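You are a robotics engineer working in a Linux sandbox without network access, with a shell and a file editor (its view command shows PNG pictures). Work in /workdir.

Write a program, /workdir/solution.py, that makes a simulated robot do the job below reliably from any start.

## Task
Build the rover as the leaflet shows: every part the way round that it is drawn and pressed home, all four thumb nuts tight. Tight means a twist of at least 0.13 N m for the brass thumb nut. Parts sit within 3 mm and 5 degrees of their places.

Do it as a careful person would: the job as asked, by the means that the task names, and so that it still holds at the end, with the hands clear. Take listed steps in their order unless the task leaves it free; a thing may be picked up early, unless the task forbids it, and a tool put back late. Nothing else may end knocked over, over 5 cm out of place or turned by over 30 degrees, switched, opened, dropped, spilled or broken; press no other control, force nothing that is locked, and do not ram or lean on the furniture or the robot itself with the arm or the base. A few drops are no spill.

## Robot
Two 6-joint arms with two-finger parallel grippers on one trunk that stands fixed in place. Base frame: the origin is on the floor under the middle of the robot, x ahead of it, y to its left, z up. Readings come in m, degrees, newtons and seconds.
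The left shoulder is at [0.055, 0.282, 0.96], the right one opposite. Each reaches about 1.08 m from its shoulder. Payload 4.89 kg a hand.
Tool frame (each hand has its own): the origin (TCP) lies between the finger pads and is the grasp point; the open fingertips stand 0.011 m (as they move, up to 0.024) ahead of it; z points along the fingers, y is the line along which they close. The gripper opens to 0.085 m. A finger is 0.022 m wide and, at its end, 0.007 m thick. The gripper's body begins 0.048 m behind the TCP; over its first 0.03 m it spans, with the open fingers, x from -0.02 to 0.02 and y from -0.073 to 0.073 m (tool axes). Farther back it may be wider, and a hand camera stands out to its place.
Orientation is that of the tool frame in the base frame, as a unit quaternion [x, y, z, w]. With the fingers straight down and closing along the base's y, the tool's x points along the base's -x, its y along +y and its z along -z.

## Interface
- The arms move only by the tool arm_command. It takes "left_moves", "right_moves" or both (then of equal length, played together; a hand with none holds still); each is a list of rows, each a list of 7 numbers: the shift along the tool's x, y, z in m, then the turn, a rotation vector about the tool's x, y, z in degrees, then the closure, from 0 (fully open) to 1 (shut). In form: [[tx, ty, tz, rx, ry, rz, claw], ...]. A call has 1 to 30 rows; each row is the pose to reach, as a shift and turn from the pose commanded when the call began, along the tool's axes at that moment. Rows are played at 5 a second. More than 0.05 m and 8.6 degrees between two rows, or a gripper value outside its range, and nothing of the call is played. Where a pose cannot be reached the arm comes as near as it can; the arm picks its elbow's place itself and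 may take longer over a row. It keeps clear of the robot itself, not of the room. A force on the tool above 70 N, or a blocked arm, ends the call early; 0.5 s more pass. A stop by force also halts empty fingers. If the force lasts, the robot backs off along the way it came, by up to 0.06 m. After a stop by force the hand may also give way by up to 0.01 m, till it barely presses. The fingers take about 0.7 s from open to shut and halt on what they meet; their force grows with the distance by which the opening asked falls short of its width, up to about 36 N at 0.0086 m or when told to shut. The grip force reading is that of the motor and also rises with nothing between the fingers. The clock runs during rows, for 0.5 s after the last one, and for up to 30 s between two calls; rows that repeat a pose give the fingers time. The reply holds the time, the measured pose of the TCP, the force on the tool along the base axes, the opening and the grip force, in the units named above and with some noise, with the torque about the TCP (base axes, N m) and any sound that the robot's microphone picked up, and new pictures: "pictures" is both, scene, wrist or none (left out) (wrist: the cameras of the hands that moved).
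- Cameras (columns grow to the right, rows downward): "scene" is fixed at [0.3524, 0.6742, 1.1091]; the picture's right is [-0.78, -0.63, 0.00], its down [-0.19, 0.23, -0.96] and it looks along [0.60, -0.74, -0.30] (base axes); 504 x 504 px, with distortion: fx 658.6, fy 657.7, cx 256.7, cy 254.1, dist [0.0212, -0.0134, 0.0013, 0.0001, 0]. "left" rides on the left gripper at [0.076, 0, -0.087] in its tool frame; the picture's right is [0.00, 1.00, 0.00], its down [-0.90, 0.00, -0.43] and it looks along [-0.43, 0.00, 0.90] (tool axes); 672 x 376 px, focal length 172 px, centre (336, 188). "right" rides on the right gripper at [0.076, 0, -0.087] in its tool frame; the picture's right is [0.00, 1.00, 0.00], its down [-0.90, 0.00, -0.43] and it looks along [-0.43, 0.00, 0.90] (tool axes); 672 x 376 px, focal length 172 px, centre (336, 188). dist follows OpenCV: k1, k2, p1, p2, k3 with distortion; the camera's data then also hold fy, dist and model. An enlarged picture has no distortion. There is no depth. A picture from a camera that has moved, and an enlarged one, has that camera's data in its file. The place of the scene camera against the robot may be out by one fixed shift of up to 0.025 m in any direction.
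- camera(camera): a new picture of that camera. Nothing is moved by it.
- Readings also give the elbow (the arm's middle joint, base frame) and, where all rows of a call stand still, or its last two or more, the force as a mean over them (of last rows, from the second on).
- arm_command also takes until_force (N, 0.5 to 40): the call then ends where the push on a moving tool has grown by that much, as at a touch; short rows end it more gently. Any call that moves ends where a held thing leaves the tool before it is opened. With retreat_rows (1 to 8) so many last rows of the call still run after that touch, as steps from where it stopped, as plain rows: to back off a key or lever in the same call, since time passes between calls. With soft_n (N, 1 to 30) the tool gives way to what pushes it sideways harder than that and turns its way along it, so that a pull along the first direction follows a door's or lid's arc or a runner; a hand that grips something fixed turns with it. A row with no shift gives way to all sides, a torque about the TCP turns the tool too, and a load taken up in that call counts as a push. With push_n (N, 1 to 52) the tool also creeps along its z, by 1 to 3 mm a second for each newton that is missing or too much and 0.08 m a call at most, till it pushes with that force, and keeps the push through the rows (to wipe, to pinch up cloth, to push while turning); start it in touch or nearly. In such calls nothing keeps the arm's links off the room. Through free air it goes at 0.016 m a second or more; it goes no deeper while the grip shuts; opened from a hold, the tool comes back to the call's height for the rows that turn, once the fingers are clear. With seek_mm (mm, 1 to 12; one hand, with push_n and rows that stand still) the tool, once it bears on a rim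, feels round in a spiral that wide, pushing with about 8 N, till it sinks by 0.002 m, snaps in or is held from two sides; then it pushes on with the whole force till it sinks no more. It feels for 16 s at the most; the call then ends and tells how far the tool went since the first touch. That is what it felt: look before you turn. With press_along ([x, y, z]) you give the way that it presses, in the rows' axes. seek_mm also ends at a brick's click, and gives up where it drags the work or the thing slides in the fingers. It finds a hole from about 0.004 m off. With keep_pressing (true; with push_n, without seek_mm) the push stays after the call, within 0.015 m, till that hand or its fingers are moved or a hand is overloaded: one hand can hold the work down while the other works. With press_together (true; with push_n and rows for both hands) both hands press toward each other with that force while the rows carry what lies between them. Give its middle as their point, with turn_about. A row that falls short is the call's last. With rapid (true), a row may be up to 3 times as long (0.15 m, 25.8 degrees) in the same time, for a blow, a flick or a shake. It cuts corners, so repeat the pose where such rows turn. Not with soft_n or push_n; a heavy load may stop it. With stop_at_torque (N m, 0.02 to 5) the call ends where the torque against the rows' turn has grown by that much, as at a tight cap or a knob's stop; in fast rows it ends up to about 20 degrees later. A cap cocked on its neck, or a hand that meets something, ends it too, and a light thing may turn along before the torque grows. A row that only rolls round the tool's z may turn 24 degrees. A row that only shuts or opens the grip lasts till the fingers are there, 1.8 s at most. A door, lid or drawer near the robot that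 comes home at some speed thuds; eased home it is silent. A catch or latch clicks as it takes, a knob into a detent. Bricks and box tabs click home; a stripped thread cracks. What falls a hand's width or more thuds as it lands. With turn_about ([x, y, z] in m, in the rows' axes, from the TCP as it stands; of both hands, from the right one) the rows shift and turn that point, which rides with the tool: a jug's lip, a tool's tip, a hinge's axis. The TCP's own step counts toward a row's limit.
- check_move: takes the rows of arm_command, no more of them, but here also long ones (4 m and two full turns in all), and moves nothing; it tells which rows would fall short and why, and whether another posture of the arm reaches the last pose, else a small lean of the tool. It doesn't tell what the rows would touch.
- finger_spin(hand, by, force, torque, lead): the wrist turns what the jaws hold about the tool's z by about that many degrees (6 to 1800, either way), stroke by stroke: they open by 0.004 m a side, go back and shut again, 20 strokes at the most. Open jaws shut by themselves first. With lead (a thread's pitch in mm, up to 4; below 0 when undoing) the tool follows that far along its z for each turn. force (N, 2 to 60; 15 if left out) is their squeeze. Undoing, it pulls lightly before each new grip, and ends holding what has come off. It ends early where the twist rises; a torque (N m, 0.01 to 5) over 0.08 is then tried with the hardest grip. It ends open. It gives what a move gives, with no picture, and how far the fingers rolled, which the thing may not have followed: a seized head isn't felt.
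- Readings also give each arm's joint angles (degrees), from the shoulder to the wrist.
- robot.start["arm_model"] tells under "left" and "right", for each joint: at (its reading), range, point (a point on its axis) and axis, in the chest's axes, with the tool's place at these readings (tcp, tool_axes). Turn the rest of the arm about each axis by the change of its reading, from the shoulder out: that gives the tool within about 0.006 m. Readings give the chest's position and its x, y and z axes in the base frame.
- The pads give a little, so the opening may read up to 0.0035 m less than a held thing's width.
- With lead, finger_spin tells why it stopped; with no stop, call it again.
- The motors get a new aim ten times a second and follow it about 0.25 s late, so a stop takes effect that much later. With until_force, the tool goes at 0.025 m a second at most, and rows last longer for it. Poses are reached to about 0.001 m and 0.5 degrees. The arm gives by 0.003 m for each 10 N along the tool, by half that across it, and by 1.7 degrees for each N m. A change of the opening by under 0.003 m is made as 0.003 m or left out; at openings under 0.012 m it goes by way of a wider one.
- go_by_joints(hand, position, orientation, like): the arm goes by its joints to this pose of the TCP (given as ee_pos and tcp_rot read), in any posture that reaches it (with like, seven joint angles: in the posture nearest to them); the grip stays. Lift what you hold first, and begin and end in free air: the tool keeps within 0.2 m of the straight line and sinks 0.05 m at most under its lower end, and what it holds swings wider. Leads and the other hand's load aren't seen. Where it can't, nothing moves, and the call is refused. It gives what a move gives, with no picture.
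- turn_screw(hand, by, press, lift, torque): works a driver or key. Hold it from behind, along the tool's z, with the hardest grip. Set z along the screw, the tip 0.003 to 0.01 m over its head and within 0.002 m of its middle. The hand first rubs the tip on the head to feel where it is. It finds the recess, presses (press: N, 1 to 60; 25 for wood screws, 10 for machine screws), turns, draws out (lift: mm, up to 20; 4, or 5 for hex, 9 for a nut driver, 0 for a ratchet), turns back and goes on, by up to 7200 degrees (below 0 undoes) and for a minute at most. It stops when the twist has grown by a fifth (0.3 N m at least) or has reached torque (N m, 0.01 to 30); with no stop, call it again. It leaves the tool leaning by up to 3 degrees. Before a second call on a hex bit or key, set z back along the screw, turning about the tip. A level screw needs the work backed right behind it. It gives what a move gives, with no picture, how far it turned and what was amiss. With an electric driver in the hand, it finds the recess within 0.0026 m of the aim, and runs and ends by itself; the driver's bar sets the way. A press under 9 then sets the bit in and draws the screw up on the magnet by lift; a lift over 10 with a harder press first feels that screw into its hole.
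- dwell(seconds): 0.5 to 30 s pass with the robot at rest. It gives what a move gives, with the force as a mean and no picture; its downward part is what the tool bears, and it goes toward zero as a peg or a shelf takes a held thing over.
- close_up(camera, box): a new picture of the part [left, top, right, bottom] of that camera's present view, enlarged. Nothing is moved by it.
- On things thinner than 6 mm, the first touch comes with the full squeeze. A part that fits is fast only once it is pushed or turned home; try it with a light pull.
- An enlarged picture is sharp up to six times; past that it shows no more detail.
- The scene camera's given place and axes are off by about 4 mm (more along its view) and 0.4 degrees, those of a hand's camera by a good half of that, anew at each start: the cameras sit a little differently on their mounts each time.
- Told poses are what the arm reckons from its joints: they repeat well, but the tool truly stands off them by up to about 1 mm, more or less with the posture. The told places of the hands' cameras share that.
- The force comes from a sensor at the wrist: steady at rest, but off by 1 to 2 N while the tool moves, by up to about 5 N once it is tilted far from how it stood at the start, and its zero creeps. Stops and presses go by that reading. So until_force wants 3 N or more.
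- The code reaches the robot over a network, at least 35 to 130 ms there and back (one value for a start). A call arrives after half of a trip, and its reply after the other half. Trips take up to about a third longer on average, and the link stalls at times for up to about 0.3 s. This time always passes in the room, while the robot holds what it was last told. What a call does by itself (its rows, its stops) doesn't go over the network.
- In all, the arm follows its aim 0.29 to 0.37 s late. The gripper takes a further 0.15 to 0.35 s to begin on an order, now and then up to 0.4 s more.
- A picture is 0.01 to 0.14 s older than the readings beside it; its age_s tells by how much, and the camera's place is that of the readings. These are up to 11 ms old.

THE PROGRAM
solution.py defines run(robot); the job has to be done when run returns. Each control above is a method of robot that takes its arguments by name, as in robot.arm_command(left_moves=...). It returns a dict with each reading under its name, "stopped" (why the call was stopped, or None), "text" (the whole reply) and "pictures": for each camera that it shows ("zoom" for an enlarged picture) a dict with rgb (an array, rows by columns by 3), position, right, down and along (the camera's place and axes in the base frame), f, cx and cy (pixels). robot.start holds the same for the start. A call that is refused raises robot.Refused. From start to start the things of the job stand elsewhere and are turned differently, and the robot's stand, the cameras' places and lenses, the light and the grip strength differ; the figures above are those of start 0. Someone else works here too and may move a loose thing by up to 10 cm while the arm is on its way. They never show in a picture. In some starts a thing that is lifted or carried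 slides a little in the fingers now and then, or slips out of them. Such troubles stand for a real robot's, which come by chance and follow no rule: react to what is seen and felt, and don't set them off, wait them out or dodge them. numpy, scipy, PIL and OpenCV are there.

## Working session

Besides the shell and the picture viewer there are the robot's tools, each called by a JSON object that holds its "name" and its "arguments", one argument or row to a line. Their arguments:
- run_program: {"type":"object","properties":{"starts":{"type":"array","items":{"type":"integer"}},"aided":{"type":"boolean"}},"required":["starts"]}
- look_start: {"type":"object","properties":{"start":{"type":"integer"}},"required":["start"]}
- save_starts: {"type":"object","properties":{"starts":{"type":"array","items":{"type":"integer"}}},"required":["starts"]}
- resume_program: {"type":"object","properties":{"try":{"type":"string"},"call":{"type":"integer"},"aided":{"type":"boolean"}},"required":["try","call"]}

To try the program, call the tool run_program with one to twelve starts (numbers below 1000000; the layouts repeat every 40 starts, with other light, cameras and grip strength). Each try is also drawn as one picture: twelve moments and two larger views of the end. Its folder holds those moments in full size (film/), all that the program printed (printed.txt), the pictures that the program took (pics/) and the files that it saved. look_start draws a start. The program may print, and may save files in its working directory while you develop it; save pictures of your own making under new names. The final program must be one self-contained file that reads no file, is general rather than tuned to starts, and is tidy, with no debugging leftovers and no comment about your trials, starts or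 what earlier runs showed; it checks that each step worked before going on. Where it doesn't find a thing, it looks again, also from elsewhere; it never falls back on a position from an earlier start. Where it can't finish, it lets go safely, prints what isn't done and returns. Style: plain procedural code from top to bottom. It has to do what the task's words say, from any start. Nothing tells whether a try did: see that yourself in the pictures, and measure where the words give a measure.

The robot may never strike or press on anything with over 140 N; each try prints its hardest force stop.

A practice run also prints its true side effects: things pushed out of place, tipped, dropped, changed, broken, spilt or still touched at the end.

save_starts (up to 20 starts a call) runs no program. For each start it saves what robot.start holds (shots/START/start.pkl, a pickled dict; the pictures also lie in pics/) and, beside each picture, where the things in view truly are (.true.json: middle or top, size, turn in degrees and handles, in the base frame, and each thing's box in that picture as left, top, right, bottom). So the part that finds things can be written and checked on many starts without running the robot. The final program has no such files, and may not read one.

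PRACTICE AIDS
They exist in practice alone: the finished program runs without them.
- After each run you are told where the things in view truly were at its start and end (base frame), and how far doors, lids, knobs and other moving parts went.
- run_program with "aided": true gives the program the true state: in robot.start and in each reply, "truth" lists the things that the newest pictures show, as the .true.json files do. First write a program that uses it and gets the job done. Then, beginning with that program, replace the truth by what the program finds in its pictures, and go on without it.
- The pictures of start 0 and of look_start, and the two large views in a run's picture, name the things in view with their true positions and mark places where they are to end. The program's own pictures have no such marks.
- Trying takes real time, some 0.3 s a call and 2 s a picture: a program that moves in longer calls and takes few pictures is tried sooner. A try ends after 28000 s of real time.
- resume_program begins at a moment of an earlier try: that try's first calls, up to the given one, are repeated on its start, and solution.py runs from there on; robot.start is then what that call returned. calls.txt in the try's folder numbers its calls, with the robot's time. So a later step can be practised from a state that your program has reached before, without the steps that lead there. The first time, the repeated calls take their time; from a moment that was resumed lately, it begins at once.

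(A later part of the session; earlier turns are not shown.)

View /workdir/tmp/c.png

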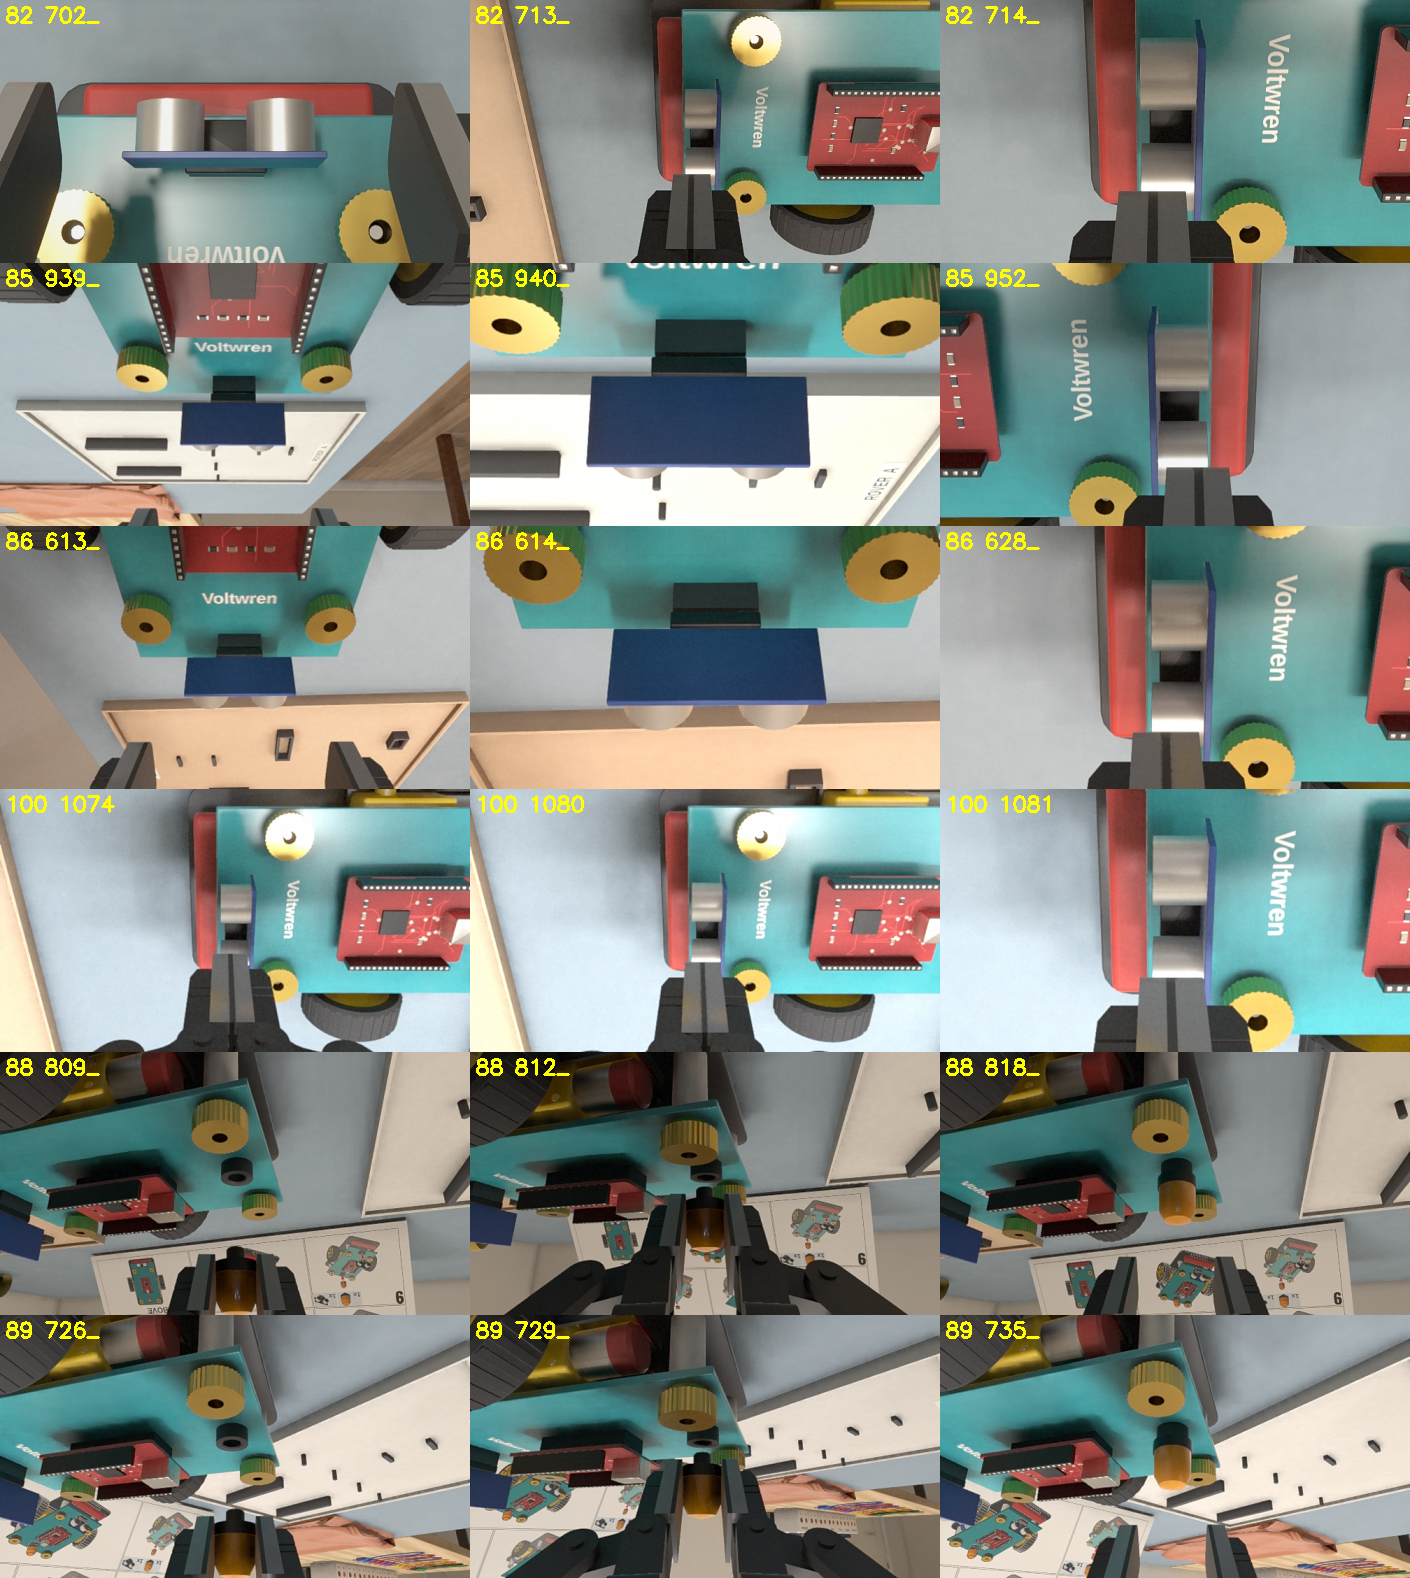

